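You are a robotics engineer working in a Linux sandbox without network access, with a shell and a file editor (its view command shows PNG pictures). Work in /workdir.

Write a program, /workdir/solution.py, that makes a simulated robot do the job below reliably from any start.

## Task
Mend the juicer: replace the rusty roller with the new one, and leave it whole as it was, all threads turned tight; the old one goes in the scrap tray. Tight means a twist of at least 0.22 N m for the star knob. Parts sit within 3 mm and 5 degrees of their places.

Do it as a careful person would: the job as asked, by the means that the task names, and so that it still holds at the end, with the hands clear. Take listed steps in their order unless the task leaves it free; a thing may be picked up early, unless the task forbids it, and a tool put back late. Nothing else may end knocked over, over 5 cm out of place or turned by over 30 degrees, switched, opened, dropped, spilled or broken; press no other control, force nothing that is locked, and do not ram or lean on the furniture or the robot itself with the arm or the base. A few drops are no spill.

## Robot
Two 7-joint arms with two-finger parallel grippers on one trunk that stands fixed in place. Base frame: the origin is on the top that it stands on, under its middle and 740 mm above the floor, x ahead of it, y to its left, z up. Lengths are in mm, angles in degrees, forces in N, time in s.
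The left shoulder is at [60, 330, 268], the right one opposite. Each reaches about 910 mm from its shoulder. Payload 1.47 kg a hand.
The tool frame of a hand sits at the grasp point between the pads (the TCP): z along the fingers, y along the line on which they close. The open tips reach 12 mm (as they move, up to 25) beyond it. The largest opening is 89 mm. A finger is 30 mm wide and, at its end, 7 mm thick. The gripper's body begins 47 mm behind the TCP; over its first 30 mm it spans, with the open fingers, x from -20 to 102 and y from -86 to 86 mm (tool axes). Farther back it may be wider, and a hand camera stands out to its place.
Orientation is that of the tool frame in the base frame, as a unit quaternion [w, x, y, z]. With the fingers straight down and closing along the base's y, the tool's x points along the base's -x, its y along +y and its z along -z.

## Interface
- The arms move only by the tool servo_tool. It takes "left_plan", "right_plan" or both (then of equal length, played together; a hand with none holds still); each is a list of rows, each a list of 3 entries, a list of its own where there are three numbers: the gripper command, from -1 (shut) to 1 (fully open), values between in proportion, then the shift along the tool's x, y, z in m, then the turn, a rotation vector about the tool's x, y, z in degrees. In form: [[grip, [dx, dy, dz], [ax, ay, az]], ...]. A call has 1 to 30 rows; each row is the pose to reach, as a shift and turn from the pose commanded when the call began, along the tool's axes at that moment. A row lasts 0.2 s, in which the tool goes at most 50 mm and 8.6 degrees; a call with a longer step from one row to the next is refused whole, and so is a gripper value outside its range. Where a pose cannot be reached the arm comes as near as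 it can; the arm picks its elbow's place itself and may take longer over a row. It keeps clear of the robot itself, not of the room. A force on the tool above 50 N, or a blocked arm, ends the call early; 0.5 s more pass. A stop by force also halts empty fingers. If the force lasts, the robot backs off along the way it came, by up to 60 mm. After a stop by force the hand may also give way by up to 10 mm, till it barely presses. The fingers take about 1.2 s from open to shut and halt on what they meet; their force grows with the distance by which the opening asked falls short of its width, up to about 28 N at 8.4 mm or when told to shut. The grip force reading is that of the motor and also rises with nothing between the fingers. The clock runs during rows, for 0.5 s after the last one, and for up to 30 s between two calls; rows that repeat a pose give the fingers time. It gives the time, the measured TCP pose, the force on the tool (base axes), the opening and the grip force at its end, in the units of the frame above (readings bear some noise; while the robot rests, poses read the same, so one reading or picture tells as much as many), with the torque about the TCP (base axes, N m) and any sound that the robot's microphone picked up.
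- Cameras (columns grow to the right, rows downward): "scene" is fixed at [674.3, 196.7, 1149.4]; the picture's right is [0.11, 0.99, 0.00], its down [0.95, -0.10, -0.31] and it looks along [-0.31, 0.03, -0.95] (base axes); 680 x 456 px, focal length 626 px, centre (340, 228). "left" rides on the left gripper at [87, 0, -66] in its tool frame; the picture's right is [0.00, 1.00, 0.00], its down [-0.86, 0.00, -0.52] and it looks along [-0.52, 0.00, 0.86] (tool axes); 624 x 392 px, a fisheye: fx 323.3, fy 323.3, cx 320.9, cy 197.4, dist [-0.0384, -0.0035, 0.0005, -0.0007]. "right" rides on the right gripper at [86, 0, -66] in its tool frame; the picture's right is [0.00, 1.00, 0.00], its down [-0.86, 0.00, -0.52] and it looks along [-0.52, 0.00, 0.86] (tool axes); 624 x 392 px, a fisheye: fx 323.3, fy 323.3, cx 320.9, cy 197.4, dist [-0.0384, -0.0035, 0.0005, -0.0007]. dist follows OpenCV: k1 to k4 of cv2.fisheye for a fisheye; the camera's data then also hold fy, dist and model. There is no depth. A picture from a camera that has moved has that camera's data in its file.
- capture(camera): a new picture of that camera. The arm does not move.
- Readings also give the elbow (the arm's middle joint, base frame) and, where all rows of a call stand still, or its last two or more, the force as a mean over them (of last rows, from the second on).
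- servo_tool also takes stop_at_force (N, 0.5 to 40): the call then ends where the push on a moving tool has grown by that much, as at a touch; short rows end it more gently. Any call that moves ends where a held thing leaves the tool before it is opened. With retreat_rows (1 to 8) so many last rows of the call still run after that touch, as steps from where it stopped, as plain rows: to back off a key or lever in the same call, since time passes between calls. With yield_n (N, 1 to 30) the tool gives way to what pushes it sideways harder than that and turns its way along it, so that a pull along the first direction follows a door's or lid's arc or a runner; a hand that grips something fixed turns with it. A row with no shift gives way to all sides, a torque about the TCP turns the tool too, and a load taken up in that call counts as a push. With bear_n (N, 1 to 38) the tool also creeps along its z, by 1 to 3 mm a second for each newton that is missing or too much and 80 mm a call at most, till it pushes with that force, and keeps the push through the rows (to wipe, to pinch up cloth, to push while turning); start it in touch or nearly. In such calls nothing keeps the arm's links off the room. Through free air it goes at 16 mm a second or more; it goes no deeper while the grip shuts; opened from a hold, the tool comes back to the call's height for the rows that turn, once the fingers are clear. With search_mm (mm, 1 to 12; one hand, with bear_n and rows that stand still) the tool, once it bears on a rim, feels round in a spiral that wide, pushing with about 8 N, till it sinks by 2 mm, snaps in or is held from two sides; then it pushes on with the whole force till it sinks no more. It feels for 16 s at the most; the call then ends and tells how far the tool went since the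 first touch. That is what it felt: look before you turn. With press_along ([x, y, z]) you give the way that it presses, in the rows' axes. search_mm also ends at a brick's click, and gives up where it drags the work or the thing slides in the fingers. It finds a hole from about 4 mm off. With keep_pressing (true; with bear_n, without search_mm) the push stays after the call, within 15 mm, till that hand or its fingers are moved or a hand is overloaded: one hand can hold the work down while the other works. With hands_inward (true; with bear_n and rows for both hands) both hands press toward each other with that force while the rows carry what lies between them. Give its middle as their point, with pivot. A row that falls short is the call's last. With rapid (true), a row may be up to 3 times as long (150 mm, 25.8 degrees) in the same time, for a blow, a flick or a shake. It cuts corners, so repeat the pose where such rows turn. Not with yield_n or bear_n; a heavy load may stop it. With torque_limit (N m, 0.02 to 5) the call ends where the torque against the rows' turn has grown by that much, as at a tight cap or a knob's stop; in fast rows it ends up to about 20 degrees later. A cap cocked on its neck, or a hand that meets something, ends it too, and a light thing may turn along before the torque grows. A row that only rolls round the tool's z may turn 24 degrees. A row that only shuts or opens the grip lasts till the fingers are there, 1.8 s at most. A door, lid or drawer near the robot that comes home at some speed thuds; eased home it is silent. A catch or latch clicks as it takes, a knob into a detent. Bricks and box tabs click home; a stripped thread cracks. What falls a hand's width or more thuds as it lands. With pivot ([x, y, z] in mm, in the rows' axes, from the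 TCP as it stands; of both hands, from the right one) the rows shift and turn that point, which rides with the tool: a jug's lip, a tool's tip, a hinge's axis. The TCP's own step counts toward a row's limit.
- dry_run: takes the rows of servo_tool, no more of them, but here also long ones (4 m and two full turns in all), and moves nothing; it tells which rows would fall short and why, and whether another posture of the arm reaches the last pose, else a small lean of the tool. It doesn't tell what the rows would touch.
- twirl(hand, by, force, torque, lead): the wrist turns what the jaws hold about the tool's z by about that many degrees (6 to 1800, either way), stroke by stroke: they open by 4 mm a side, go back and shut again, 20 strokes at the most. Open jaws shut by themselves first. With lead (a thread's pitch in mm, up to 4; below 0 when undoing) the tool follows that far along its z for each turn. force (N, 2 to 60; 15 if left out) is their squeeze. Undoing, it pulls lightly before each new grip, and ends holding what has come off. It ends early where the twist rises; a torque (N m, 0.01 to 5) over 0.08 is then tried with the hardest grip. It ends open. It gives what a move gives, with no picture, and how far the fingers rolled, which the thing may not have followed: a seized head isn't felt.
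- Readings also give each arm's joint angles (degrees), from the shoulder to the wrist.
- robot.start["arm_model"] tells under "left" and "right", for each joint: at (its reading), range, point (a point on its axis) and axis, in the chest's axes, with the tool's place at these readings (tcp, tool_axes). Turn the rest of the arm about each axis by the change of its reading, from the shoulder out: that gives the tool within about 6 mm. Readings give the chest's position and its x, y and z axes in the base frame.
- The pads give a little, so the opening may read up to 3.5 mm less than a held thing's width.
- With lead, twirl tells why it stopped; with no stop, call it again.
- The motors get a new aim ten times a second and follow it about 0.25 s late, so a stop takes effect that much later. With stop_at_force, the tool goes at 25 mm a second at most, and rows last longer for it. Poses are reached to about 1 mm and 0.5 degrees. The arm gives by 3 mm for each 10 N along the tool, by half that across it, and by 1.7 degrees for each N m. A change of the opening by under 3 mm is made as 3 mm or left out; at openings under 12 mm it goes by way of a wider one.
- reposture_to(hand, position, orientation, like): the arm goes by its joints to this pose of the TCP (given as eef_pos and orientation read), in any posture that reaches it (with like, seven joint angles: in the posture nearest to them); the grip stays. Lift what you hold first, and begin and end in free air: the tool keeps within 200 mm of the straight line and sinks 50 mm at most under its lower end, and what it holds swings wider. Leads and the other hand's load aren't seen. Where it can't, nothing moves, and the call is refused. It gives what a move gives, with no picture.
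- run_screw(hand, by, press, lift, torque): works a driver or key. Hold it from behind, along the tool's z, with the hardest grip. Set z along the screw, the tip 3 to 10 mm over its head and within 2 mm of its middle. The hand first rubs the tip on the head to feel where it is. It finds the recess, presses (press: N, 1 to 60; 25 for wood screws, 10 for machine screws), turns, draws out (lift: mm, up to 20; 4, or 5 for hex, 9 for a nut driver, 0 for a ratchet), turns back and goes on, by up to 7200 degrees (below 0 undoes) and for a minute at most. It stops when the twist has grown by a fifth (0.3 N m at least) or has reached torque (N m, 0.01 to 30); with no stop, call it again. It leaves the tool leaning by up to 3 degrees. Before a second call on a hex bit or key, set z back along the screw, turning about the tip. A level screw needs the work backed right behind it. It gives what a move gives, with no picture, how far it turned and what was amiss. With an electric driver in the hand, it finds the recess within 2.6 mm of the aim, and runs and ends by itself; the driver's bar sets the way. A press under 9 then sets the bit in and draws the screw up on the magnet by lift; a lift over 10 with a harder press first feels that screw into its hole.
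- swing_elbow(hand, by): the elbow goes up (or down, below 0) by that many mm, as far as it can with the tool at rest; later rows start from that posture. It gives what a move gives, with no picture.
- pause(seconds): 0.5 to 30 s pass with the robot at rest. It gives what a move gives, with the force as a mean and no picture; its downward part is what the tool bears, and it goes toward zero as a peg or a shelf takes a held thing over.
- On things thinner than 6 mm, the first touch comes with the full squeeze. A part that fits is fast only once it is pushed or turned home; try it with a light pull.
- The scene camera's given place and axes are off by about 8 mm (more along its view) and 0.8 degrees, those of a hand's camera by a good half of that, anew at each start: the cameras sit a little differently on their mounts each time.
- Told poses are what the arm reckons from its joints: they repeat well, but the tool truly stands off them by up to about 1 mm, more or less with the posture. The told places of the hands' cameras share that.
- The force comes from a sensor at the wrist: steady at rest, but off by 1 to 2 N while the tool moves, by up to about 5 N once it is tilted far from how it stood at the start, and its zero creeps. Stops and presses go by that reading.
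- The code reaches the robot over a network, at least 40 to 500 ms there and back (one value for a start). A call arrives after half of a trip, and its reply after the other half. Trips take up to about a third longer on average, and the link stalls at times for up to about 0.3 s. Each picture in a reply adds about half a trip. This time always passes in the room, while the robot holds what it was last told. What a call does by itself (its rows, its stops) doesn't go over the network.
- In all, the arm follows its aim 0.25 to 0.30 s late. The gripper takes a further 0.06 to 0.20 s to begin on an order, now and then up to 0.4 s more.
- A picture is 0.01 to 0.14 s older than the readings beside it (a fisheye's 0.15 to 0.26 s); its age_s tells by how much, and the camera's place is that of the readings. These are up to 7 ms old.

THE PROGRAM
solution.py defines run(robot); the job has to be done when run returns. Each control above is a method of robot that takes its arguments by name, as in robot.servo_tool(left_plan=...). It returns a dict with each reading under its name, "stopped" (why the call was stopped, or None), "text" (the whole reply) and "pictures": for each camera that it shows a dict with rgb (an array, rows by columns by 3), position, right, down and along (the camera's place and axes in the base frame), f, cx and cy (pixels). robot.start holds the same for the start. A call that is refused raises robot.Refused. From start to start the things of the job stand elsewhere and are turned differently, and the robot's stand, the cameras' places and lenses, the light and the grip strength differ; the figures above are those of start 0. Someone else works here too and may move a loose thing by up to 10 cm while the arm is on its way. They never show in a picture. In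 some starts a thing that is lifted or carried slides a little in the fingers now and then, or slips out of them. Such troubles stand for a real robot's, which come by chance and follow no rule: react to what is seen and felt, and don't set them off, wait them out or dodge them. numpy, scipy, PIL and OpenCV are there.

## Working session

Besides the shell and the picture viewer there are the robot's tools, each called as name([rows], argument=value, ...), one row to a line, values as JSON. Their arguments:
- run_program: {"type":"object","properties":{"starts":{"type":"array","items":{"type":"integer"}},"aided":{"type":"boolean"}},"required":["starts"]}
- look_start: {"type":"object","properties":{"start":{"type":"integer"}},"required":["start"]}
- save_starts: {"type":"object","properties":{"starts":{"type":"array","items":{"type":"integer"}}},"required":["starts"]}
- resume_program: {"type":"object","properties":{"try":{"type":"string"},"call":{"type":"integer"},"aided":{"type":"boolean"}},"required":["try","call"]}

Start 0 reads:
t: 0.0
left_eef_pos: [348.0, 434.6, 345.4]
left_orientation: [-0.002, -0.001, 1.0, -0.002]
left_ft_force: [0.0, -0.2, 0.0]
left_wrist_torque: [0.02, 0.0, 0.0]
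left_opening: 88.8
left_grasp_force: 0.1
left_joint angles: [-47.0, -35.6, 18.8, 127.3, 10.9, 87.1, 148.0]
left_elbow: [-17.0, 223.0, 535.3]
right_eef_pos: [549.9, -330.2, 356.7]
right_orientation: [0.001, 0.001, 1.0, 0.001]
right_ft_force: [0.1, 0.0, -0.2]
right_wrist_torque: [0.01, 0.01, -0.01]
right_opening: 88.8
right_grasp_force: 0.1
right_joint angles: [-66.6, 49.7, 107.9, 88.9, -48.5, 104.2, -145.6]
right_elbow: [191.0, -506.0, 470.0]
chest position: [-0.1, -0.0, 268.1]
chest axes: [[1.0, 0.0, 0.0], [0.0, 1.0, 0.0], [0.0, 0.0, 1.0]]
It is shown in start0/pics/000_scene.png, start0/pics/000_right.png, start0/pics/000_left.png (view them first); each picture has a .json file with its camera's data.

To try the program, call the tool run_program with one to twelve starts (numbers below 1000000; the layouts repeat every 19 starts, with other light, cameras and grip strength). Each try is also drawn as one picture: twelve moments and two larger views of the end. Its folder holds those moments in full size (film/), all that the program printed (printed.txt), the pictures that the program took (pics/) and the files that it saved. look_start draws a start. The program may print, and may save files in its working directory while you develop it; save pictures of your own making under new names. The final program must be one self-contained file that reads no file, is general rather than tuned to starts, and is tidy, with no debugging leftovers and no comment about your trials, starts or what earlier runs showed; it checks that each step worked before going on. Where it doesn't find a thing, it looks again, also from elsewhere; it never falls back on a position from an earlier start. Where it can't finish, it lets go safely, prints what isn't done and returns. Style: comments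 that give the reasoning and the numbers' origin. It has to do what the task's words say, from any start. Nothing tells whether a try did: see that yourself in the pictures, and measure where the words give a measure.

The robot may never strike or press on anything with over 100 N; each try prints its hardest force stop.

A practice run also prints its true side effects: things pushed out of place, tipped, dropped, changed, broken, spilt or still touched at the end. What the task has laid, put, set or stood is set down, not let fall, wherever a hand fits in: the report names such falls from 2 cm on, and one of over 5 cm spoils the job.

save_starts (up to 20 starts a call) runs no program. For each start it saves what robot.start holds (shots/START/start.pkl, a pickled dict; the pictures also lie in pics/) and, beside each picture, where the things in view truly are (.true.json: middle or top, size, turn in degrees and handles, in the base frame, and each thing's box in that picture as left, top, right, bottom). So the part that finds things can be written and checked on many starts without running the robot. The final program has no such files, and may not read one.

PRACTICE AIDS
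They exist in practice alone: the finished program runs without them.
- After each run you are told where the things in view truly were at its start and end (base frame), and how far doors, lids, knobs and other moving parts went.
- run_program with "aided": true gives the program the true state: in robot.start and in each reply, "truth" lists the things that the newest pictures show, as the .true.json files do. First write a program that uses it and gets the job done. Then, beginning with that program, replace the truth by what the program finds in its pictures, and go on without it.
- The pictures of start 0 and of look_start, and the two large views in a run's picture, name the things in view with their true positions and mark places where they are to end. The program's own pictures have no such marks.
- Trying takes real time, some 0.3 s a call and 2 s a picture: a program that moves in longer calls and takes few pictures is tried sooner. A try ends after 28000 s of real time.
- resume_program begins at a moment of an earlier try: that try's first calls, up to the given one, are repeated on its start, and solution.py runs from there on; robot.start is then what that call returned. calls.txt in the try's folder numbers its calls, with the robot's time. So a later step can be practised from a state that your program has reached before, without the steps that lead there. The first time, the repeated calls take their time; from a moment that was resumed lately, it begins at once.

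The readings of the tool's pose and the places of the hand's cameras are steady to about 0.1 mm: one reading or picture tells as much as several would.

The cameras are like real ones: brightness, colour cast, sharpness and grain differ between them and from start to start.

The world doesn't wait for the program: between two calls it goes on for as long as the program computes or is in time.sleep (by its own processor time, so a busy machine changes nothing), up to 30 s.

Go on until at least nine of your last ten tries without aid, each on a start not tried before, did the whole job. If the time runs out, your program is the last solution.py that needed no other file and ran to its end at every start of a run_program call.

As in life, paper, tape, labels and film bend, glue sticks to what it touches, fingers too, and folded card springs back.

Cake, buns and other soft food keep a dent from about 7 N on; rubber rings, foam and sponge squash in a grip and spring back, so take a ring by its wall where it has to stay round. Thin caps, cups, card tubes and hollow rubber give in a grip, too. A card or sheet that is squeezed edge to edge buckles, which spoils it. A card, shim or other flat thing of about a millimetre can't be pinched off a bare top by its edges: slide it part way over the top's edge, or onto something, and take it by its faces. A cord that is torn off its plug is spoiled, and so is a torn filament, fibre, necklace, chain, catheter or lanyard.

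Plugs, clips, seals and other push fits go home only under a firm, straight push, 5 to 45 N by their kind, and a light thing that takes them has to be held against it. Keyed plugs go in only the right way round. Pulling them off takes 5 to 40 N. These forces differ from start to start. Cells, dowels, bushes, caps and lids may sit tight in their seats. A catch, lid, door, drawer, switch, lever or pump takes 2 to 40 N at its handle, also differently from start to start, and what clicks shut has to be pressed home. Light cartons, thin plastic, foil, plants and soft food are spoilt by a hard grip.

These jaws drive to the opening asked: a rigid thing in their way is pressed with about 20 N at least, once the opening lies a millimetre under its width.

```bash
cd /workdir; ls -laR . | head -50; cat start0/pics/*.json; nproc; free -g; python3 -c "import cv2, scipy, numpy; print(cv2.__version__, scipy.__version__, numpy.__version__)"
```

```text
.:
total 16
drwxr-xr-x  4 agent agent 4096 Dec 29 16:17 .
drwxr-xr-x 22 root  root  4096 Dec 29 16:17 ..
drwxr-xr-x  2 agent agent 4096 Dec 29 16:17 pics
drwxr-xr-x  3 agent agent 4096 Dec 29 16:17 start0

./pics:
total 8
drwxr-xr-x 2 agent agent 4096 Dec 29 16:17 .
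drwxr-xr-x 4 agent agent 4096 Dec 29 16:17 ..

./start0:
total 12
drwxr-xr-x 3 agent agent 4096 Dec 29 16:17 .
drwxr-xr-x 4 agent agent 4096 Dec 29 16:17 ..
drwxr-xr-x 2 agent agent 4096 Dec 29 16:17 pics

./start0/pics:
total 1044
drwxr-xr-x 2 agent agent   4096 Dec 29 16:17 .
drwxr-xr-x 3 agent agent   4096 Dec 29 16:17 ..
-rw-r--r-- 1 agent agent    272 Jan  1  1970 000_left.json
-rw-r--r-- 1 agent agent 319653 Jan  1  1970 000_left.png
-rw-r--r-- 1 agent agent    268 Jan  1  1970 000_right.json
-rw-r--r-- 1 agent agent 292256 Jan  1  1970 000_right.png
-rw-r--r-- 1 agent agent    195 Jan  1  1970 000_scene.json
-rw-r--r-- 1 agent agent 426638 Jan  1  1970 000_scene.png
{"position": [261.8, 434.5, 411.5], "right": [-0.0036, 1.0, -0.0044], "down": [0.8569, 0.0053, 0.5156], "along": [0.5156, -0.0019, -0.8569], "f": 323.3, "cx": 320.9, "cy": 197.4, "fy": 323.3, "dist": [-0.0384, -0.0035, 0.0005, -0.0007], "model": "fisheye", "age_s": 0.156}{"position": [463.1, -330.7, 423.1], "right": [0.0004, 1.0, -0.0005], "down": [0.855, -0.0, 0.5187], "along": [0.5187, -0.0007, -0.855], "f": 323.3, "cx": 320.9, "cy": 197.4, "fy": 323.3, "dist": [-0.0384, -0.0035, 0.0005, -0.0007], "model": "fisheye", "age_s": 0.162}{"position": [674.3, 196.7, 1149.4], "right": [0.1065, 0.9943, 0.0], "down": [0.9462, -0.1014, -0.3074], "along": [-0.3057, 0.0327, -0.9516], "f": 626.4, "cx": 340.0, "cy": 228.0, "age_s": 0.029}2
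               total        used        free      shared  buff/cache   available
Mem:               3           0           3           0           0           3
Swap:              0           0           0
4.12.0 1.16.1 2.3.5
```

View /workdir/start0/pics/000_scene.png

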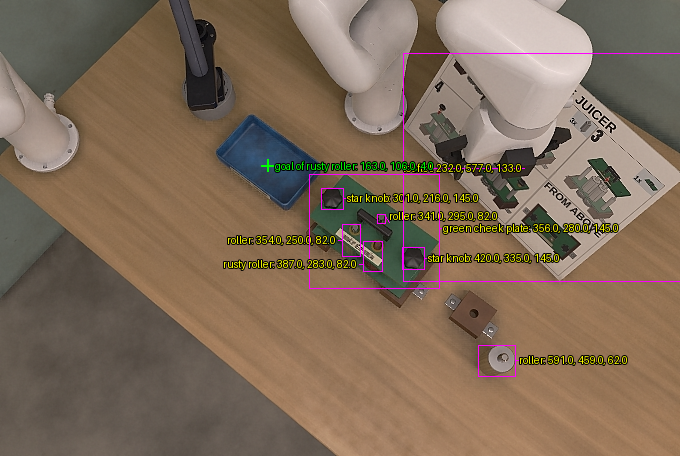

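View /workdir/start0/pics/000_right.png

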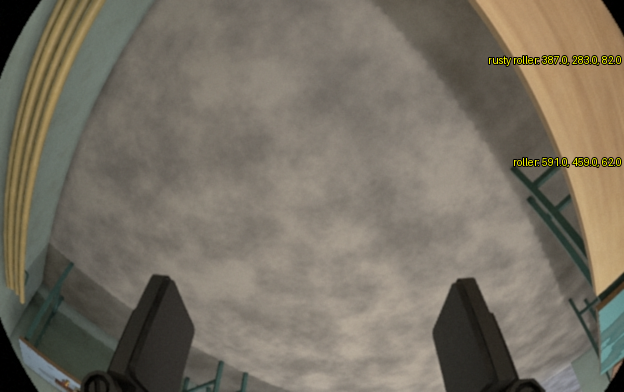

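View /workdir/start0/pics/000_left.png

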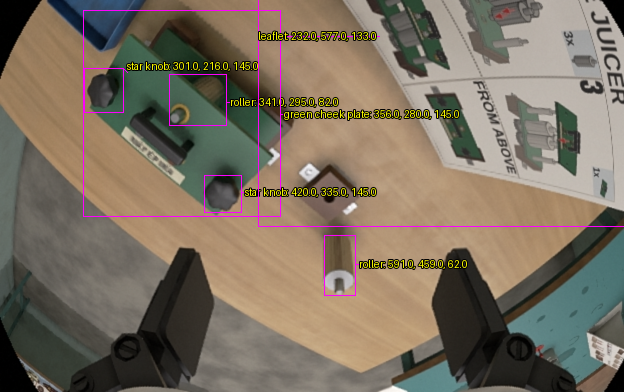

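save_starts(starts=[0,1,2,3,4,5,6,7,8,9,10,11,12,13,14,15,16,17,18])

```text
shots/0: start.pkl, pics/000_scene.true.json, pics/000_right.true.json, pics/000_left.true.json
shots/1: start.pkl, pics/000_scene.true.json, pics/000_right.true.json, pics/000_left.true.json
shots/2: start.pkl, pics/000_scene.true.json, pics/000_right.true.json, pics/000_left.true.json
shots/3: start.pkl, pics/000_scene.true.json, pics/000_right.true.json, pics/000_left.true.json
shots/4: start.pkl, pics/000_scene.true.json, pics/000_right.true.json, pics/000_left.true.json
shots/5: start.pkl, pics/000_scene.true.json, pics/000_right.true.json, pics/000_left.true.json
shots/6: start.pkl, pics/000_scene.true.json, pics/000_right.true.json, pics/000_left.true.json
shots/7: start.pkl, pics/000_scene.true.json, pics/000_right.true.json, pics/000_left.true.json
shots/8: start.pkl, pics/000_scene.true.json, pics/000_right.true.json, pics/000_left.true.json
shots/9: start.pkl, pics/000_scene.true.json, pics/000_right.true.json, pics/000_left.true.json
shots/10: start.pkl, pics/000_scene.true.json, pics/000_right.true.json, pics/000_left.true.json
shots/11: start.pkl, pics/000_scene.true.json, pics/000_right.true.json, pics/000_left.true.json
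shots/12: start.pkl, pics/000_scene.true.json, pics/000_right.true.json, pics/000_left.true.json
shots/13: start.pkl, pics/000_scene.true.json, pics/000_right.true.json, pics/000_left.true.json
shots/14: start.pkl, pics/000_scene.true.json, pics/000_right.true.json, pics/000_left.true.json
shots/15: start.pkl, pics/000_scene.true.json, pics/000_right.true.json, pics/000_left.true.json
shots/16: start.pkl, pics/000_scene.true.json, pics/000_right.true.json, pics/000_left.true.json
shots/17: start.pkl, pics/000_scene.true.json, pics/000_right.true.json, pics/000_left.true.json
shots/18: start.pkl, pics/000_scene.true.json, pics/000_right.true.json, pics/000_left.true.json
```

```bash
cd /workdir; ls -R shots/0; cat shots/0/pics/000_scene.true.json; echo; cat shots/0/pics/000_left.true.json; python3 -c "
import pickle
s=pickle.load(open('shots/0/start.pkl','rb'))
for k,v in s.items():
    if k=='pictures':
        for c,p in v.items(): print(c,{a:(b if a!='rgb' else b.shape) for a,b in p.items()})
    else: print(k,v)
"
```

```text
shots/0:
pics
start.pkl

shots/0/pics:
000_left.json
000_left.png
000_left.true.json
000_right.json
000_right.png
000_right.true.json
000_scene.json
000_scene.png
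000_scene.true.json
{"time_s": 0.0, "things": [{"name": "roller", "centre": [354.0, 250.0, 82.0], "size": [44.0, 44.0, 124.0], "yaw": 45.0, "tilt": 0, "foot_top_z": [20.0, 144.0], "box": [342, 224, 360, 256]}, {"name": "roller", "centre": [591.0, 459.0, 62.0], "size": [44.0, 44.0, 124.0], "yaw": 37.0, "tilt": 0, "foot_top_z": [0.0, 124.0], "box": [478, 345, 515, 376]}, {"name": "roller", "centre": [341.0, 295.0, 82.0], "size": [44.0, 44.0, 124.0], "yaw": 45.0, "tilt": 0, "foot_top_z": [20.0, 144.0], "box": [377, 214, 385, 223]}, {"name": "green cheek plate", "centre": [356.0, 280.0, 145.0], "size": [200.0, 99.0, 44.0], "yaw": 45.0, "tilt": 0, "foot_top_z": [123.0, 167.0], "box": [309, 174, 439, 288]}, {"name": "star knob", "centre": [301.0, 216.0, 145.0], "size": [34.0, 34.0, 28.0], "yaw": 45.0, "tilt": 0, "foot_top_z": [131.0, 159.0], "box": [321, 188, 343, 209]}, {"name": "star knob", "centre": [420.0, 335.0, 145.0], "size": [34.0, 34.0, 28.0], "yaw": 45.0, "tilt": 0, "foot_top_z": [131.0, 159.0], "box": [402, 247, 424, 269]}, {"name": "rusty roller", "centre": [387.0, 283.0, 82.0], "size": [44.0, 44.0, 124.0], "yaw": 45.0, "tilt": 0, "foot_top_z": [20.0, 144.0], "box": [363, 241, 382, 271]}, {"name": "cane scrap", "top": [163.0, 106.0, 4.0], "size": [174.0, 104.0], "yaw": 45.0}, {"name": "leaflet", "centre": [232.0, 577.0, 133.0], "size": [420.0, 193.0, 265.0], "yaw": 35.0, "tilt": 0, "foot_top_z": [0.0, 265.0], "box": [403, 53, 680, 281]}]}
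{"time_s": 0.0, "things": [{"name": "roller", "centre": [354.0, 250.0, 82.0], "size": [44.0, 44.0, 124.0], "yaw": 45.0, "tilt": 0, "foot_top_z": [20.0, 144.0]}, {"name": "roller", "centre": [591.0, 459.0, 62.0], "size": [44.0, 44.0, 124.0], "yaw": 37.0, "tilt": 0, "foot_top_z": [0.0, 124.0], "box": [324, 235, 355, 295]}, {"name": "roller", "centre": [341.0, 295.0, 82.0], "size": [44.0, 44.0, 124.0], "yaw": 45.0, "tilt": 0, "foot_top_z": [20.0, 144.0], "box": [169, 74, 226, 125]}, {"name": "green cheek plate", "centre": [356.0, 280.0, 145.0], "size": [200.0, 99.0, 44.0], "yaw": 45.0, "tilt": 0, "foot_top_z": [123.0, 167.0], "box": [83, 10, 280, 216]}, {"name": "star knob", "centre": [301.0, 216.0, 145.0], "size": [34.0, 34.0, 28.0], "yaw": 45.0, "tilt": 0, "foot_top_z": [131.0, 159.0], "box": [84, 68, 123, 112]}, {"name": "star knob", "centre": [420.0, 335.0, 145.0], "size": [34.0, 34.0, 28.0], "yaw": 45.0, "tilt": 0, "foot_top_z": [131.0, 159.0], "box": [204, 175, 241, 212]}, {"name": "rusty roller", "centre": [387.0, 283.0, 82.0], "size": [44.0, 44.0, 124.0], "yaw": 45.0, "tilt": 0, "foot_top_z": [20.0, 144.0]}, {"name": "cane scrap", "top": [163.0, 106.0, 4.0], "size": [174.0, 104.0], "yaw": 45.0}, {"name": "leaflet", "centre": [232.0, 577.0, 133.0], "size": [420.0, 193.0, 265.0], "yaw": 35.0, "tilt": 0, "foot_top_z": [0.0, 265.0], "box": [258, -148, 664, 226]}]}stopped None
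text t: 0.0
left_eef_pos: [348.0, 434.6, 345.4]
left_orientation: [-0.002, -0.001, 1.0, -0.002]
left_ft_force: [0.0, -0.2, 0.0]
left_wrist_torque: [0.02, 0.0, 0.0]
left_opening: 88.8
left_grasp_force: 0.1
left_joint angles: [-47.0, -35.6, 18.8, 127.3, 10.9, 87.1, 148.0]
left_elbow: [-17.0, 223.0, 535.3]
right_eef_pos: [549.9, -330.2, 356.7]
right_orientation: [0.001, 0.001, 1.0, 0.001]
right_ft_force: [0.1, 0.0, -0.2]
right_wrist_torque: [0.01, 0.01, -0.01]
right_opening: 88.8
right_grasp_force: 0.1
right_joint angles: [-66.6, 49.7, 107.9, 88.9, -48.5, 104.2, -145.6]
right_elbow: [191.0, -506.0, 470.0]
chest position: [-0.1, -0.0, 268.1]
chest axes: [[1.0, 0.0, 0.0], [0.0, 1.0, 0.0], [0.0, 0.0, 1.0]]
t 0.0
left_eef_pos [348.0, 434.6, 345.4]
left_orientation [-0.002, -0.001, 1.0, -0.002]
left_ft_force [0.0, -0.2, 0.0]
left_wrist_torque [0.02, 0.0, 0.0]
left_opening 88.8
left_grasp_force 0.1
left_joint angles [-47.0, -35.6, 18.8, 127.3, 10.9, 87.1, 148.0]
left_elbow [-17.0, 223.0, 535.3]
right_eef_pos [549.9, -330.2, 356.7]
right_orientation [0.001, 0.001, 1.0, 0.001]
right_ft_force [0.1, 0.0, -0.2]
right_wrist_torque [0.01, 0.01, -0.01]
right_opening 88.8
right_grasp_force 0.1
right_joint angles [-66.6, 49.7, 107.9, 88.9, -48.5, 104.2, -145.6]
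right_elbow [191.0, -506.0, 470.0]
chest position [-0.1, -0.0, 268.1]
chest axes [[1.0, 0.0, 0.0], [0.0, 1.0, 0.0], [0.0, 0.0, 1.0]]
scene {'position': array([ 674.3,  196.7, 1149.4]), 'right': array([0.1065, 0.9943, 0.    ]), 'down': array([ 0.9462, -0.1014, -0.3074]), 'along': array([-0.3057,  0.0327, -0.9516]), 'f': 626.4, 'cx': 340.0, 'cy': 228.0, 'age_s': 0.029, 'rgb': (456, 680, 3)}
right {'position': array([ 463.1, -330.7,  423.1]), 'right': array([ 4.e-04,  1.e+00, -5.e-04]), 'down': array([ 0.855 , -0.    ,  0.5187]), 'along': array([ 5.187e-01, -7.000e-04, -8.550e-01]), 'f': 323.3, 'cx': 320.9, 'cy': 197.4, 'fy': 323.3, 'dist': array([-0.0384, -0.0035,  0.0005, -0.0007]), 'model': 'fisheye', 'age_s': 0.162, 'rgb': (392, 624, 3)}
left {'position': array([261.8, 434.5, 411.5]), 'right': array([-0.0036,  1.    , -0.0044]), 'down': array([0.8569, 0.0053, 0.5156]), 'along': array([ 0.5156, -0.0019, -0.8569]), 'f': 323.3, 'cx': 320.9, 'cy': 197.4, 'fy': 323.3, 'dist': array([-0.0384, -0.0035,  0.0005, -0.0007]), 'model': 'fisheye', 'age_s': 0.156, 'rgb': (392, 624, 3)}
arm_model {'left': {'at': [-46.97, -35.62, 18.78, 127.31, 10.9, 87.12, 148.03], 'range': [[-175.0, 175.0], [-116.0, 118.0], [-175.0, 175.0], [-3.0, 181.0], [-175.0, 175.0], [-95.0, 178.0], [-175.0, 175.0]], 'point': [[60.0, 330.0, 0.0], [60.0, 330.0, 0.0], [-56.4, 205.3, 238.2], [-16.5, 223.3, 267.2], [284.4, 394.9, 324.6], [284.4, 394.9, 324.6], [348.5, 435.0, 227.4]], 'axis': [[0.0, 0.0, -1.0], [-0.731, 0.6824, 0.0], [0.3974, 0.4258, -0.8129], [-0.5135, 0.8373, 0.1875], [-0.8458, -0.5308, 0.0541], [-0.5316, 0.847, -0.0013], [0.0026, 0.0031, 1.0]], 'slides': [False, False, False, False, False, False, False], 'tcp': [348.1, 434.5, 77.6], 'tool_axes': [[-1.0, -0.0026, 0.0026], [-0.0026, 1.0, -0.0031], [-0.0026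, -0.0031, -1.0]]}, 'right': {'at': [-66.56, 49.75, 107.85, 88.93, -48.53, 104.17, -145.56], 'range': [[-175.0, 175.0], [-116.0, 118.0], [-175.0, 175.0], [-3.0, 181.0], [-175.0, 175.0], [-95.0, 178.0], [-175.0, 175.0]], 'point': [[60.0, -330.0, 0.0], [60.0, -330.0, 0.0], [149.0, -535.2, 189.4], [190.7, -505.7, 201.6], [487.1, -373.4, 335.6], [487.1, -373.4, 335.6], [549.9, -330.4, 238.7]], 'axis': [[0.0, 0.0, 1.0], [0.9175, 0.3978, 0.0], [0.3036, -0.7002, 0.6462], [-0.5259, 0.4423, 0.7265], [0.8, 0.5472, 0.246], [-0.5646, 0.8254, 0.0004], [0.0009, 0.0011, -1.0]], 'slides': [False, False, False, False, False, False, False], 'tcp': [550.0, -330.2, 88.9], 'tool_axes': [[-1.0, 0.0011, -0.0009], [0.0011, 1.0, 0.0011], [0.0009, 0.0011, -1.0]]}}
```

```bash
cd /workdir; mkdir -p tmp; cat > tmp/mont.py <<'E'
import pickle, numpy as np, cv2, json
S=[pickle.load(open(f'shots/{i}/start.pkl','rb')) for i in range(19)]
for k in range(0,19,6):
    ims=[]
    for i in range(k,k+6):
        if i<19:
            im=S[i]['pictures']['scene']['rgb'][:,:,::-1].copy()
            print(i,im.shape)
            im=cv2.resize(im,(680,456))
            cv2.putText(im,str(i),(10,30),0,1,(0,255,255),2)
        else: im=np.zeros((456,680,3),np.uint8)
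        ims.append(im)
    cv2.imwrite(f'tmp/m{k//6}.png',np.vstack([np.hstack(ims[0:3]),np.hstack(ims[3:6])]))
for i in range(19):
    t=json.load(open(f'shots/{i}/pics/000_scene.true.json'))['things']
    s=S[i]
    print('---',i,s['left_eef_pos'],s['right_eef_pos'],s['chest position'],s['pictures']['scene']['position'],s['pictures']['scene']['f'], s['arm_model']['left']['point'][0])
    for x in t: print('   ',x['name'],x.get('centre',x.get('top')),x['size'],x['yaw'])
E
python3 tmp/mont.py
```

```text
0 (456, 680, 3)
1 (456, 680, 3)
2 (456, 680, 3)
3 (456, 680, 3)
4 (456, 680, 3)
5 (456, 680, 3)
6 (456, 680, 3)
7 (456, 680, 3)
8 (456, 680, 3)
9 (456, 680, 3)
10 (456, 680, 3)
11 (456, 680, 3)
12 (456, 680, 3)
13 (456, 680, 3)
14 (456, 680, 3)
15 (456, 680, 3)
16 (456, 680, 3)
17 (456, 680, 3)
18 (456, 680, 3)
--- 0 [348.0, 434.6, 345.4] [549.9, -330.2, 356.7] [-0.1, -0.0, 268.1] [ 674.3  196.7 1149.4] 626.4 [60.0, 330.0, 0.0]
    roller [354.0, 250.0, 82.0] [44.0, 44.0, 124.0] 45.0
    roller [591.0, 459.0, 62.0] [44.0, 44.0, 124.0] 37.0
    roller [341.0, 295.0, 82.0] [44.0, 44.0, 124.0] 45.0
    green cheek plate [356.0, 280.0, 145.0] [200.0, 99.0, 44.0] 45.0
    star knob [301.0, 216.0, 145.0] [34.0, 34.0, 28.0] 45.0
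    star knob [420.0, 335.0, 145.0] [34.0, 34.0, 28.0] 45.0
    rusty roller [387.0, 283.0, 82.0] [44.0, 44.0, 124.0] 45.0
    cane scrap [163.0, 106.0, 4.0] [174.0, 104.0] 45.0
    leaflet [232.0, 577.0, 133.0] [420.0, 193.0, 265.0] 35.0
--- 1 [329.0, 430.0, 391.6] [390.2, 31.4, 420.5] [-0.0, 0.1, 268.1] [411.1 960.1 686.8] 583.4 [60.0, 330.0, 0.0]
    roller [247.0, 281.0, 82.0] [44.0, 44.0, 124.0] -135.0
    roller [-17.0, 216.0, 62.0] [44.0, 44.0, 124.0] -91.0
    roller [259.0, 235.0, 82.0] [44.0, 44.0, 124.0] -135.0
    green cheek plate [245.0, 250.0, 145.0] [200.0, 99.0, 44.0] -135.0
    star knob [300.0, 314.0, 145.0] [34.0, 34.0, 28.0] -135.0
    star knob [181.0, 195.0, 145.0] [34.0, 34.0, 28.0] -135.0
    rusty roller [214.0, 248.0, 82.0] [44.0, 44.0, 124.0] -135.0
    cane scrap [438.0, 424.0, 4.0] [174.0, 104.0] -135.0
    leaflet [492.0, 93.0, 133.0] [420.0, 193.0, 265.0] -140.0
    scrap tray [438.0, 424.0, 18.0] [180.0, 110.0, 36.0] -135.0
--- 2 [417.9, 442.0, 440.6] [391.6, 0.7, 412.3] [-0.1, -0.1, 267.8] [360.8 981.4 710.8] 611.8 [60.0, 330.0, 0.0]
    roller [318.0, 281.0, 82.0] [44.0, 44.0, 124.0] -135.0
    roller [105.0, 10.0, 62.0] [44.0, 44.0, 124.0] 22.0
    roller [330.0, 236.0, 82.0] [44.0, 44.0, 124.0] -135.0
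    green cheek plate [316.0, 250.0, 145.0] [200.0, 99.0, 44.0] -135.0
    star knob [370.0, 314.0, 145.0] [34.0, 34.0, 28.0] -135.0
    star knob [252.0, 195.0, 145.0] [34.0, 34.0, 28.0] -135.0
    rusty roller [285.0, 248.0, 82.0] [44.0, 44.0, 124.0] -135.0
    cane scrap [509.0, 424.0, 4.0] [174.0, 104.0] -135.0
    leaflet [540.0, 47.0, 133.0] [420.0, 193.0, 265.0] -132.0
    scrap tray [509.0, 424.0, 18.0] [180.0, 110.0, 36.0] -135.0
--- 3 [283.0, 411.4, 442.4] [318.4, 33.0, 428.7] [-0.1, -0.2, 268.0] [1243.3  724.2  668.9] 626.4 [60.0, 330.0, 0.0]
    roller [318.0, 285.0, 82.0] [44.0, 44.0, 124.0] 45.0
    roller [178.0, 429.0, 62.0] [44.0, 44.0, 124.0] -94.0
    roller [306.0, 330.0, 82.0] [44.0, 44.0, 124.0] 45.0
    green cheek plate [321.0, 316.0, 145.0] [200.0, 99.0, 44.0] 45.0
    star knob [266.0, 252.0, 145.0] [34.0, 34.0, 28.0] 45.0
    star knob [385.0, 371.0, 145.0] [34.0, 34.0, 28.0] 45.0
    rusty roller [352.0, 318.0, 82.0] [44.0, 44.0, 124.0] 45.0
    cane scrap [127.0, 141.0, 4.0] [174.0, 104.0] 45.0
--- 4 [389.1, -43.0, 321.6] [436.8, -462.4, 374.3] [-0.0, 0.0, 268.0] [  485.2 -1203.2   951.5] 626.4 [60.0, 330.0, 0.0]
    roller [285.0, -318.0, 82.0] [44.0, 44.0, 124.0] -45.0
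    roller [478.0, -310.0, 62.0] [44.0, 44.0, 124.0] -65.0
    roller [330.0, -306.0, 82.0] [44.0, 44.0, 124.0] -45.0
    green cheek plate [316.0, -321.0, 145.0] [200.0, 99.0, 44.0] -45.0
    star knob [252.0, -266.0, 145.0] [34.0, 34.0, 28.0] -45.0
    star knob [370.0, -385.0, 145.0] [34.0, 34.0, 28.0] -45.0
    rusty roller [318.0, -352.0, 82.0] [44.0, 44.0, 124.0] -45.0
    cane scrap [141.0, -127.0, 4.0] [174.0, 104.0] -45.0
    leaflet [625.0, -125.0, 133.0] [420.0, 193.0, 265.0] -54.0
    scrap tray [141.0, -127.0, 18.0] [180.0, 110.0, 36.0] -45.0
--- 5 [317.8, -41.1, 412.0] [328.6, -460.6, 437.5] [0.0, -0.1, 267.9] [ 871.6 -957.5  396.2] 589.3 [60.0, 330.0, 0.0]
    roller [285.0, -318.0, 82.0] [44.0, 44.0, 124.0] -45.0
    roller [435.0, -395.0, 41.0] [44.0, 44.0, 124.0] -27.0
    roller [330.0, -306.0, 82.0] [44.0, 44.0, 124.0] -45.0
    green cheek plate [316.0, -321.0, 145.0] [200.0, 99.0, 44.0] -45.0
    star knob [252.0, -266.0, 145.0] [34.0, 34.0, 28.0] -45.0
    star knob [370.0, -385.0, 145.0] [34.0, 34.0, 28.0] -45.0
    rusty roller [318.0, -352.0, 82.0] [44.0, 44.0, 124.0] -45.0
    cane scrap [141.0, -127.0, 4.0] [174.0, 104.0] -45.0
    scrap tray [141.0, -127.0, 18.0] [180.0, 110.0, 36.0] -45.0
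--- 6 [462.7, -10.6, 345.0] [331.1, -500.3, 359.4] [0.1, -0.1, 267.9] [  606.8 -1278.4   844. ] 626.4 [60.0, 330.0, 0.0]
    roller [285.0, -318.0, 82.0] [44.0, 44.0, 124.0] -45.0
    roller [396.0, -570.0, 62.0] [44.0, 44.0, 124.0] -64.0
    roller [330.0, -306.0, 82.0] [44.0, 44.0, 124.0] -45.0
    green cheek plate [316.0, -321.0, 145.0] [200.0, 99.0, 44.0] -45.0
    star knob [252.0, -266.0, 145.0] [34.0, 34.0, 28.0] -45.0
    star knob [370.0, -385.0, 145.0] [34.0, 34.0, 28.0] -45.0
    rusty roller [318.0, -352.0, 82.0] [44.0, 44.0, 124.0] -45.0
    cane scrap [141.0, -127.0, 4.0] [174.0, 104.0] -45.0
    leaflet [611.0, -148.0, 133.0] [420.0, 193.0, 265.0] -28.0
--- 7 [308.2, 393.4, 379.3] [462.7, 4.5, 348.0] [-0.2, 0.0, 268.0] [ 553.3 1021.8  402. ] 547.6 [60.0, 330.0, 0.0]
    roller [247.0, 281.0, 82.0] [44.0, 44.0, 124.0] -135.0
    roller [184.0, 5.0, 22.0] [44.0, 44.0, 124.0] -139.0
    roller [259.0, 235.0, 82.0] [44.0, 44.0, 124.0] -135.0
    green cheek plate [245.0, 250.0, 145.0] [200.0, 99.0, 44.0] -135.0
    star knob [300.0, 314.0, 145.0] [34.0, 34.0, 28.0] -135.0
    star knob [181.0, 195.0, 145.0] [34.0, 34.0, 28.0] -135.0
    rusty roller [214.0, 248.0, 82.0] [44.0, 44.0, 124.0] -135.0
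    cane scrap [438.0, 424.0, 4.0] [174.0, 104.0] -135.0
    leaflet [448.0, 19.0, 133.0] [420.0, 193.0, 265.0] -143.0
    scrap tray [438.0, 424.0, 18.0] [180.0, 110.0, 36.0] -135.0
--- 8 [391.8, -20.1, 361.6] [341.6, -417.0, 382.8] [0.1, -0.1, 268.0] [ 529.2 -802.5  824.4] 626.4 [60.0, 330.0, 0.0]
    roller [285.0, -318.0, 82.0] [44.0, 44.0, 124.0] -45.0
    roller [567.0, -385.0, 22.0] [44.0, 44.0, 124.0] 135.0
    roller [330.0, -306.0, 82.0] [44.0, 44.0, 124.0] -45.0
    green cheek plate [316.0, -321.0, 145.0] [200.0, 99.0, 44.0] -45.0
    star knob [252.0, -266.0, 145.0] [34.0, 34.0, 28.0] -45.0
    star knob [370.0, -385.0, 145.0] [34.0, 34.0, 28.0] -45.0
    rusty roller [318.0, -352.0, 82.0] [44.0, 44.0, 124.0] -45.0
    cane scrap [141.0, -127.0, 4.0] [174.0, 104.0] -45.0
    leaflet [532.0, -162.0, 133.0] [420.0, 193.0, 265.0] -28.0
    scrap tray [141.0, -127.0, 18.0] [180.0, 110.0, 36.0] -45.0
--- 9 [319.2, -25.1, 377.6] [351.3, -511.7, 352.6] [-0.1, -0.0, 268.1] [ 671.2 -958.5  726. ] 439.9 [60.0, 330.0, 0.0]
    roller [285.0, -318.0, 82.0] [44.0, 44.0, 124.0] -45.0
    roller [499.0, -583.0, 22.0] [44.0, 44.0, 124.0] 173.0
    roller [330.0, -306.0, 82.0] [44.0, 44.0, 124.0] -45.0
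    green cheek plate [316.0, -321.0, 145.0] [200.0, 99.0, 44.0] -45.0
    star knob [252.0, -266.0, 145.0] [34.0, 34.0, 28.0] -45.0
    star knob [370.0, -385.0, 145.0] [34.0, 34.0, 28.0] -45.0
    rusty roller [318.0, -352.0, 82.0] [44.0, 44.0, 124.0] -45.0
    cane scrap [141.0, -127.0, 4.0] [174.0, 104.0] -45.0
    leaflet [537.0, -71.0, 133.0] [420.0, 193.0, 265.0] -28.0
    scrap tray [141.0, -127.0, 18.0] [180.0, 110.0, 36.0] -45.0
--- 10 [318.8, -26.9, 391.3] [398.2, -512.2, 365.0] [0.0, -0.0, 268.0] [  458.8 -1183.4   449.5] 595.8 [60.0, 330.0, 0.0]
    roller [285.0, -318.0, 82.0] [44.0, 44.0, 124.0] -45.0
    roller [505.0, -612.0, 62.0] [44.0, 44.0, 124.0] 166.0
    roller [330.0, -306.0, 82.0] [44.0, 44.0, 124.0] -45.0
    green cheek plate [316.0, -321.0, 145.0] [200.0, 99.0, 44.0] -45.0
    star knob [252.0, -266.0, 145.0] [34.0, 34.0, 28.0] -45.0
    star knob [370.0, -385.0, 145.0] [34.0, 34.0, 28.0] -45.0
    rusty roller [318.0, -352.0, 82.0] [44.0, 44.0, 124.0] -45.0
    cane scrap [141.0, -127.0, 4.0] [174.0, 104.0] -45.0
    leaflet [492.0, -91.0, 133.0] [420.0, 193.0, 265.0] -41.0
    scrap tray [141.0, -127.0, 18.0] [180.0, 110.0, 36.0] -45.0
--- 11 [320.5, -15.5, 445.1] [327.6, -442.7, 413.3] [0.1, -0.1, 268.0] [  176.4 -1913.6  1461.9] 626.4 [60.0, 330.0, 0.0]
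    roller [285.0, -318.0, 82.0] [44.0, 44.0, 124.0] -45.0
    roller [309.0, -538.0, 62.0] [44.0, 44.0, 124.0] -86.0
    roller [330.0, -306.0, 82.0] [44.0, 44.0, 124.0] -45.0
    green cheek plate [316.0, -321.0, 145.0] [200.0, 99.0, 44.0] -45.0
    star knob [252.0, -266.0, 145.0] [34.0, 34.0, 28.0] -45.0
    star knob [370.0, -385.0, 145.0] [34.0, 34.0, 28.0] -45.0
    rusty roller [318.0, -352.0, 82.0] [44.0, 44.0, 124.0] -45.0
    cane scrap [141.0, -127.0, 4.0] [174.0, 104.0] -45.0
    leaflet [424.0, -68.0, 133.0] [420.0, 193.0, 265.0] -62.0
--- 12 [426.9, 496.0, 350.1] [385.6, 69.4, 348.0] [0.0, -0.0, 268.1] [503.4 995.1 630. ] 571.4 [60.0, 330.0, 0.0]
    roller [318.0, 281.0, 82.0] [44.0, 44.0, 124.0] -135.0
    roller [67.0, 148.0, 62.0] [44.0, 44.0, 124.0] 141.0
    roller [330.0, 236.0, 82.0] [44.0, 44.0, 124.0] -135.0
    green cheek plate [316.0, 250.0, 145.0] [200.0, 99.0, 44.0] -135.0
    star knob [370.0, 314.0, 145.0] [34.0, 34.0, 28.0] -135.0
    star knob [252.0, 195.0, 145.0] [34.0, 34.0, 28.0] -135.0
    rusty roller [285.0, 248.0, 82.0] [44.0, 44.0, 124.0] -135.0
    cane scrap [509.0, 424.0, 4.0] [174.0, 104.0] -135.0
    leaflet [600.0, 78.0, 133.0] [420.0, 193.0, 265.0] -126.0
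    scrap tray [509.0, 424.0, 18.0] [180.0, 110.0, 36.0] -135.0
--- 13 [375.0, 420.4, 400.1] [319.8, 18.4, 437.3] [0.0, 0.1, 268.0] [-398.3   97.6  407. ] 626.4 [60.0, 330.0, 0.0]
    roller [318.0, 281.0, 82.0] [44.0, 44.0, 124.0] -135.0
    roller [229.0, 110.0, 62.0] [44.0, 44.0, 124.0] -74.0
    roller [330.0, 236.0, 82.0] [44.0, 44.0, 124.0] -135.0
    green cheek plate [316.0, 250.0, 145.0] [200.0, 99.0, 44.0] -135.0
    star knob [370.0, 314.0, 145.0] [34.0, 34.0, 28.0] -135.0
    star knob [252.0, 195.0, 145.0] [34.0, 34.0, 28.0] -135.0
    rusty roller [285.0, 248.0, 82.0] [44.0, 44.0, 124.0] -135.0
    cane scrap [509.0, 424.0, 4.0] [174.0, 104.0] -135.0
    leaflet [464.0, 4.0, 133.0] [420.0, 193.0, 265.0] -150.0
    scrap tray [509.0, 424.0, 18.0] [180.0, 110.0, 36.0] -135.0
--- 14 [462.6, -8.1, 363.6] [400.3, -424.0, 376.8] [0.0, -0.1, 268.2] [  556.1 -1113.    947.9] 626.4 [60.0, 330.0, 0.0]
    roller [285.0, -318.0, 82.0] [44.0, 44.0, 124.0] -45.0
    roller [210.0, -416.0, 62.0] [44.0, 44.0, 124.0] -98.0
    roller [330.0, -306.0, 82.0] [44.0, 44.0, 124.0] -45.0
    green cheek plate [316.0, -321.0, 145.0] [200.0, 99.0, 44.0] -45.0
    star knob [252.0, -266.0, 145.0] [34.0, 34.0, 28.0] -45.0
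    star knob [370.0, -385.0, 145.0] [34.0, 34.0, 28.0] -45.0
    rusty roller [318.0, -352.0, 82.0] [44.0, 44.0, 124.0] -45.0
    cane scrap [141.0, -127.0, 4.0] [174.0, 104.0] -45.0
    leaflet [516.0, -65.0, 133.0] [420.0, 193.0, 265.0] -27.0
--- 15 [347.5, 492.4, 352.2] [317.6, 42.6, 433.4] [-0.1, 0.1, 268.1] [581.6 966.7 632. ] 626.4 [60.0, 330.0, 0.0]
    roller [247.0, 281.0, 82.0] [44.0, 44.0, 124.0] -135.0
    roller [285.0, 146.0, 62.0] [44.0, 44.0, 124.0] 71.0
    roller [260.0, 235.0, 82.0] [44.0, 44.0, 124.0] -135.0
    green cheek plate [245.0, 250.0, 145.0] [200.0, 99.0, 44.0] -135.0
    star knob [300.0, 314.0, 145.0] [34.0, 34.0, 28.0] -135.0
    star knob [181.0, 195.0, 145.0] [34.0, 34.0, 28.0] -135.0
    rusty roller [214.0, 248.0, 82.0] [44.0, 44.0, 124.0] -135.0
    cane scrap [438.0, 424.0, 4.0] [174.0, 104.0] -135.0
    scrap tray [438.0, 424.0, 18.0] [180.0, 110.0, 36.0] -135.0
    leaflet [442.0, 12.0, 133.0] [420.0, 193.0, 265.0] -146.0
--- 16 [319.4, 423.3, 377.1] [391.0, 28.9, 366.9] [-0.0, -0.2, 268.0] [307.  857.6 804.5] 626.4 [60.0, 330.0, 0.0]
    roller [247.0, 281.0, 82.0] [44.0, 44.0, 124.0] -135.0
    roller [301.0, 171.0, 62.0] [44.0, 44.0, 124.0] -180.0
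    roller [259.0, 235.0, 82.0] [44.0, 44.0, 124.0] -135.0
    green cheek plate [245.0, 250.0, 145.0] [200.0, 99.0, 44.0] -135.0
    star knob [300.0, 314.0, 145.0] [34.0, 34.0, 28.0] -135.0
    star knob [181.0, 195.0, 145.0] [34.0, 34.0, 28.0] -135.0
    rusty roller [214.0, 248.0, 82.0] [44.0, 44.0, 124.0] -135.0
    cane scrap [438.0, 424.0, 4.0] [174.0, 104.0] -135.0
    leaflet [566.0, 113.0, 133.0] [420.0, 193.0, 265.0] -130.0
    scrap tray [438.0, 424.0, 18.0] [180.0, 110.0, 36.0] -135.0
--- 17 [335.1, 414.8, 366.2] [391.9, 2.1, 382.0] [-0.0, 0.2, 268.1] [145.3 959.3 654.6] 626.4 [60.0, 330.0, 0.0]
    roller [318.0, 281.0, 82.0] [44.0, 44.0, 124.0] -135.0
    roller [147.0, 185.0, 22.0] [44.0, 44.0, 124.0] 26.0
    roller [330.0, 235.0, 82.0] [44.0, 44.0, 124.0] -135.0
    green cheek plate [316.0, 250.0, 145.0] [200.0, 99.0, 44.0] -135.0
    star knob [371.0, 314.0, 145.0] [34.0, 34.0, 28.0] -135.0
    star knob [252.0, 195.0, 145.0] [34.0, 34.0, 28.0] -135.0
    rusty roller [285.0, 248.0, 82.0] [44.0, 44.0, 124.0] -135.0
    cane scrap [509.0, 424.0, 4.0] [174.0, 104.0] -135.0
    leaflet [608.0, 140.0, 133.0] [420.0, 193.0, 265.0] -115.0
    scrap tray [509.0, 424.0, 18.0] [180.0, 110.0, 36.0] -135.0
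--- 18 [409.8, 466.8, 415.6] [319.6, 27.9, 445.9] [0.1, -0.1, 268.0] [327.3 989.6 748. ] 626.4 [60.0, 330.0, 0.0]
    roller [247.0, 281.0, 82.0] [44.0, 44.0, 124.0] -135.0
    roller [177.0, 363.0, 62.0] [44.0, 44.0, 124.0] 72.0
    roller [260.0, 235.0, 82.0] [44.0, 44.0, 124.0] -135.0
    green cheek plate [245.0, 250.0, 145.0] [200.0, 99.0, 44.0] -135.0
    star knob [300.0, 314.0, 145.0] [34.0, 34.0, 28.0] -135.0
    star knob [181.0, 195.0, 145.0] [34.0, 34.0, 28.0] -135.0
    rusty roller [214.0, 248.0, 82.0] [44.0, 44.0, 124.0] -135.0
    cane scrap [438.0, 424.0, 4.0] [174.0, 104.0] -135.0
    leaflet [464.0, 58.0, 133.0] [420.0, 193.0, 265.0] -134.0
    scrap tray [438.0, 424.0, 18.0] [180.0, 110.0, 36.0] -135.0
```

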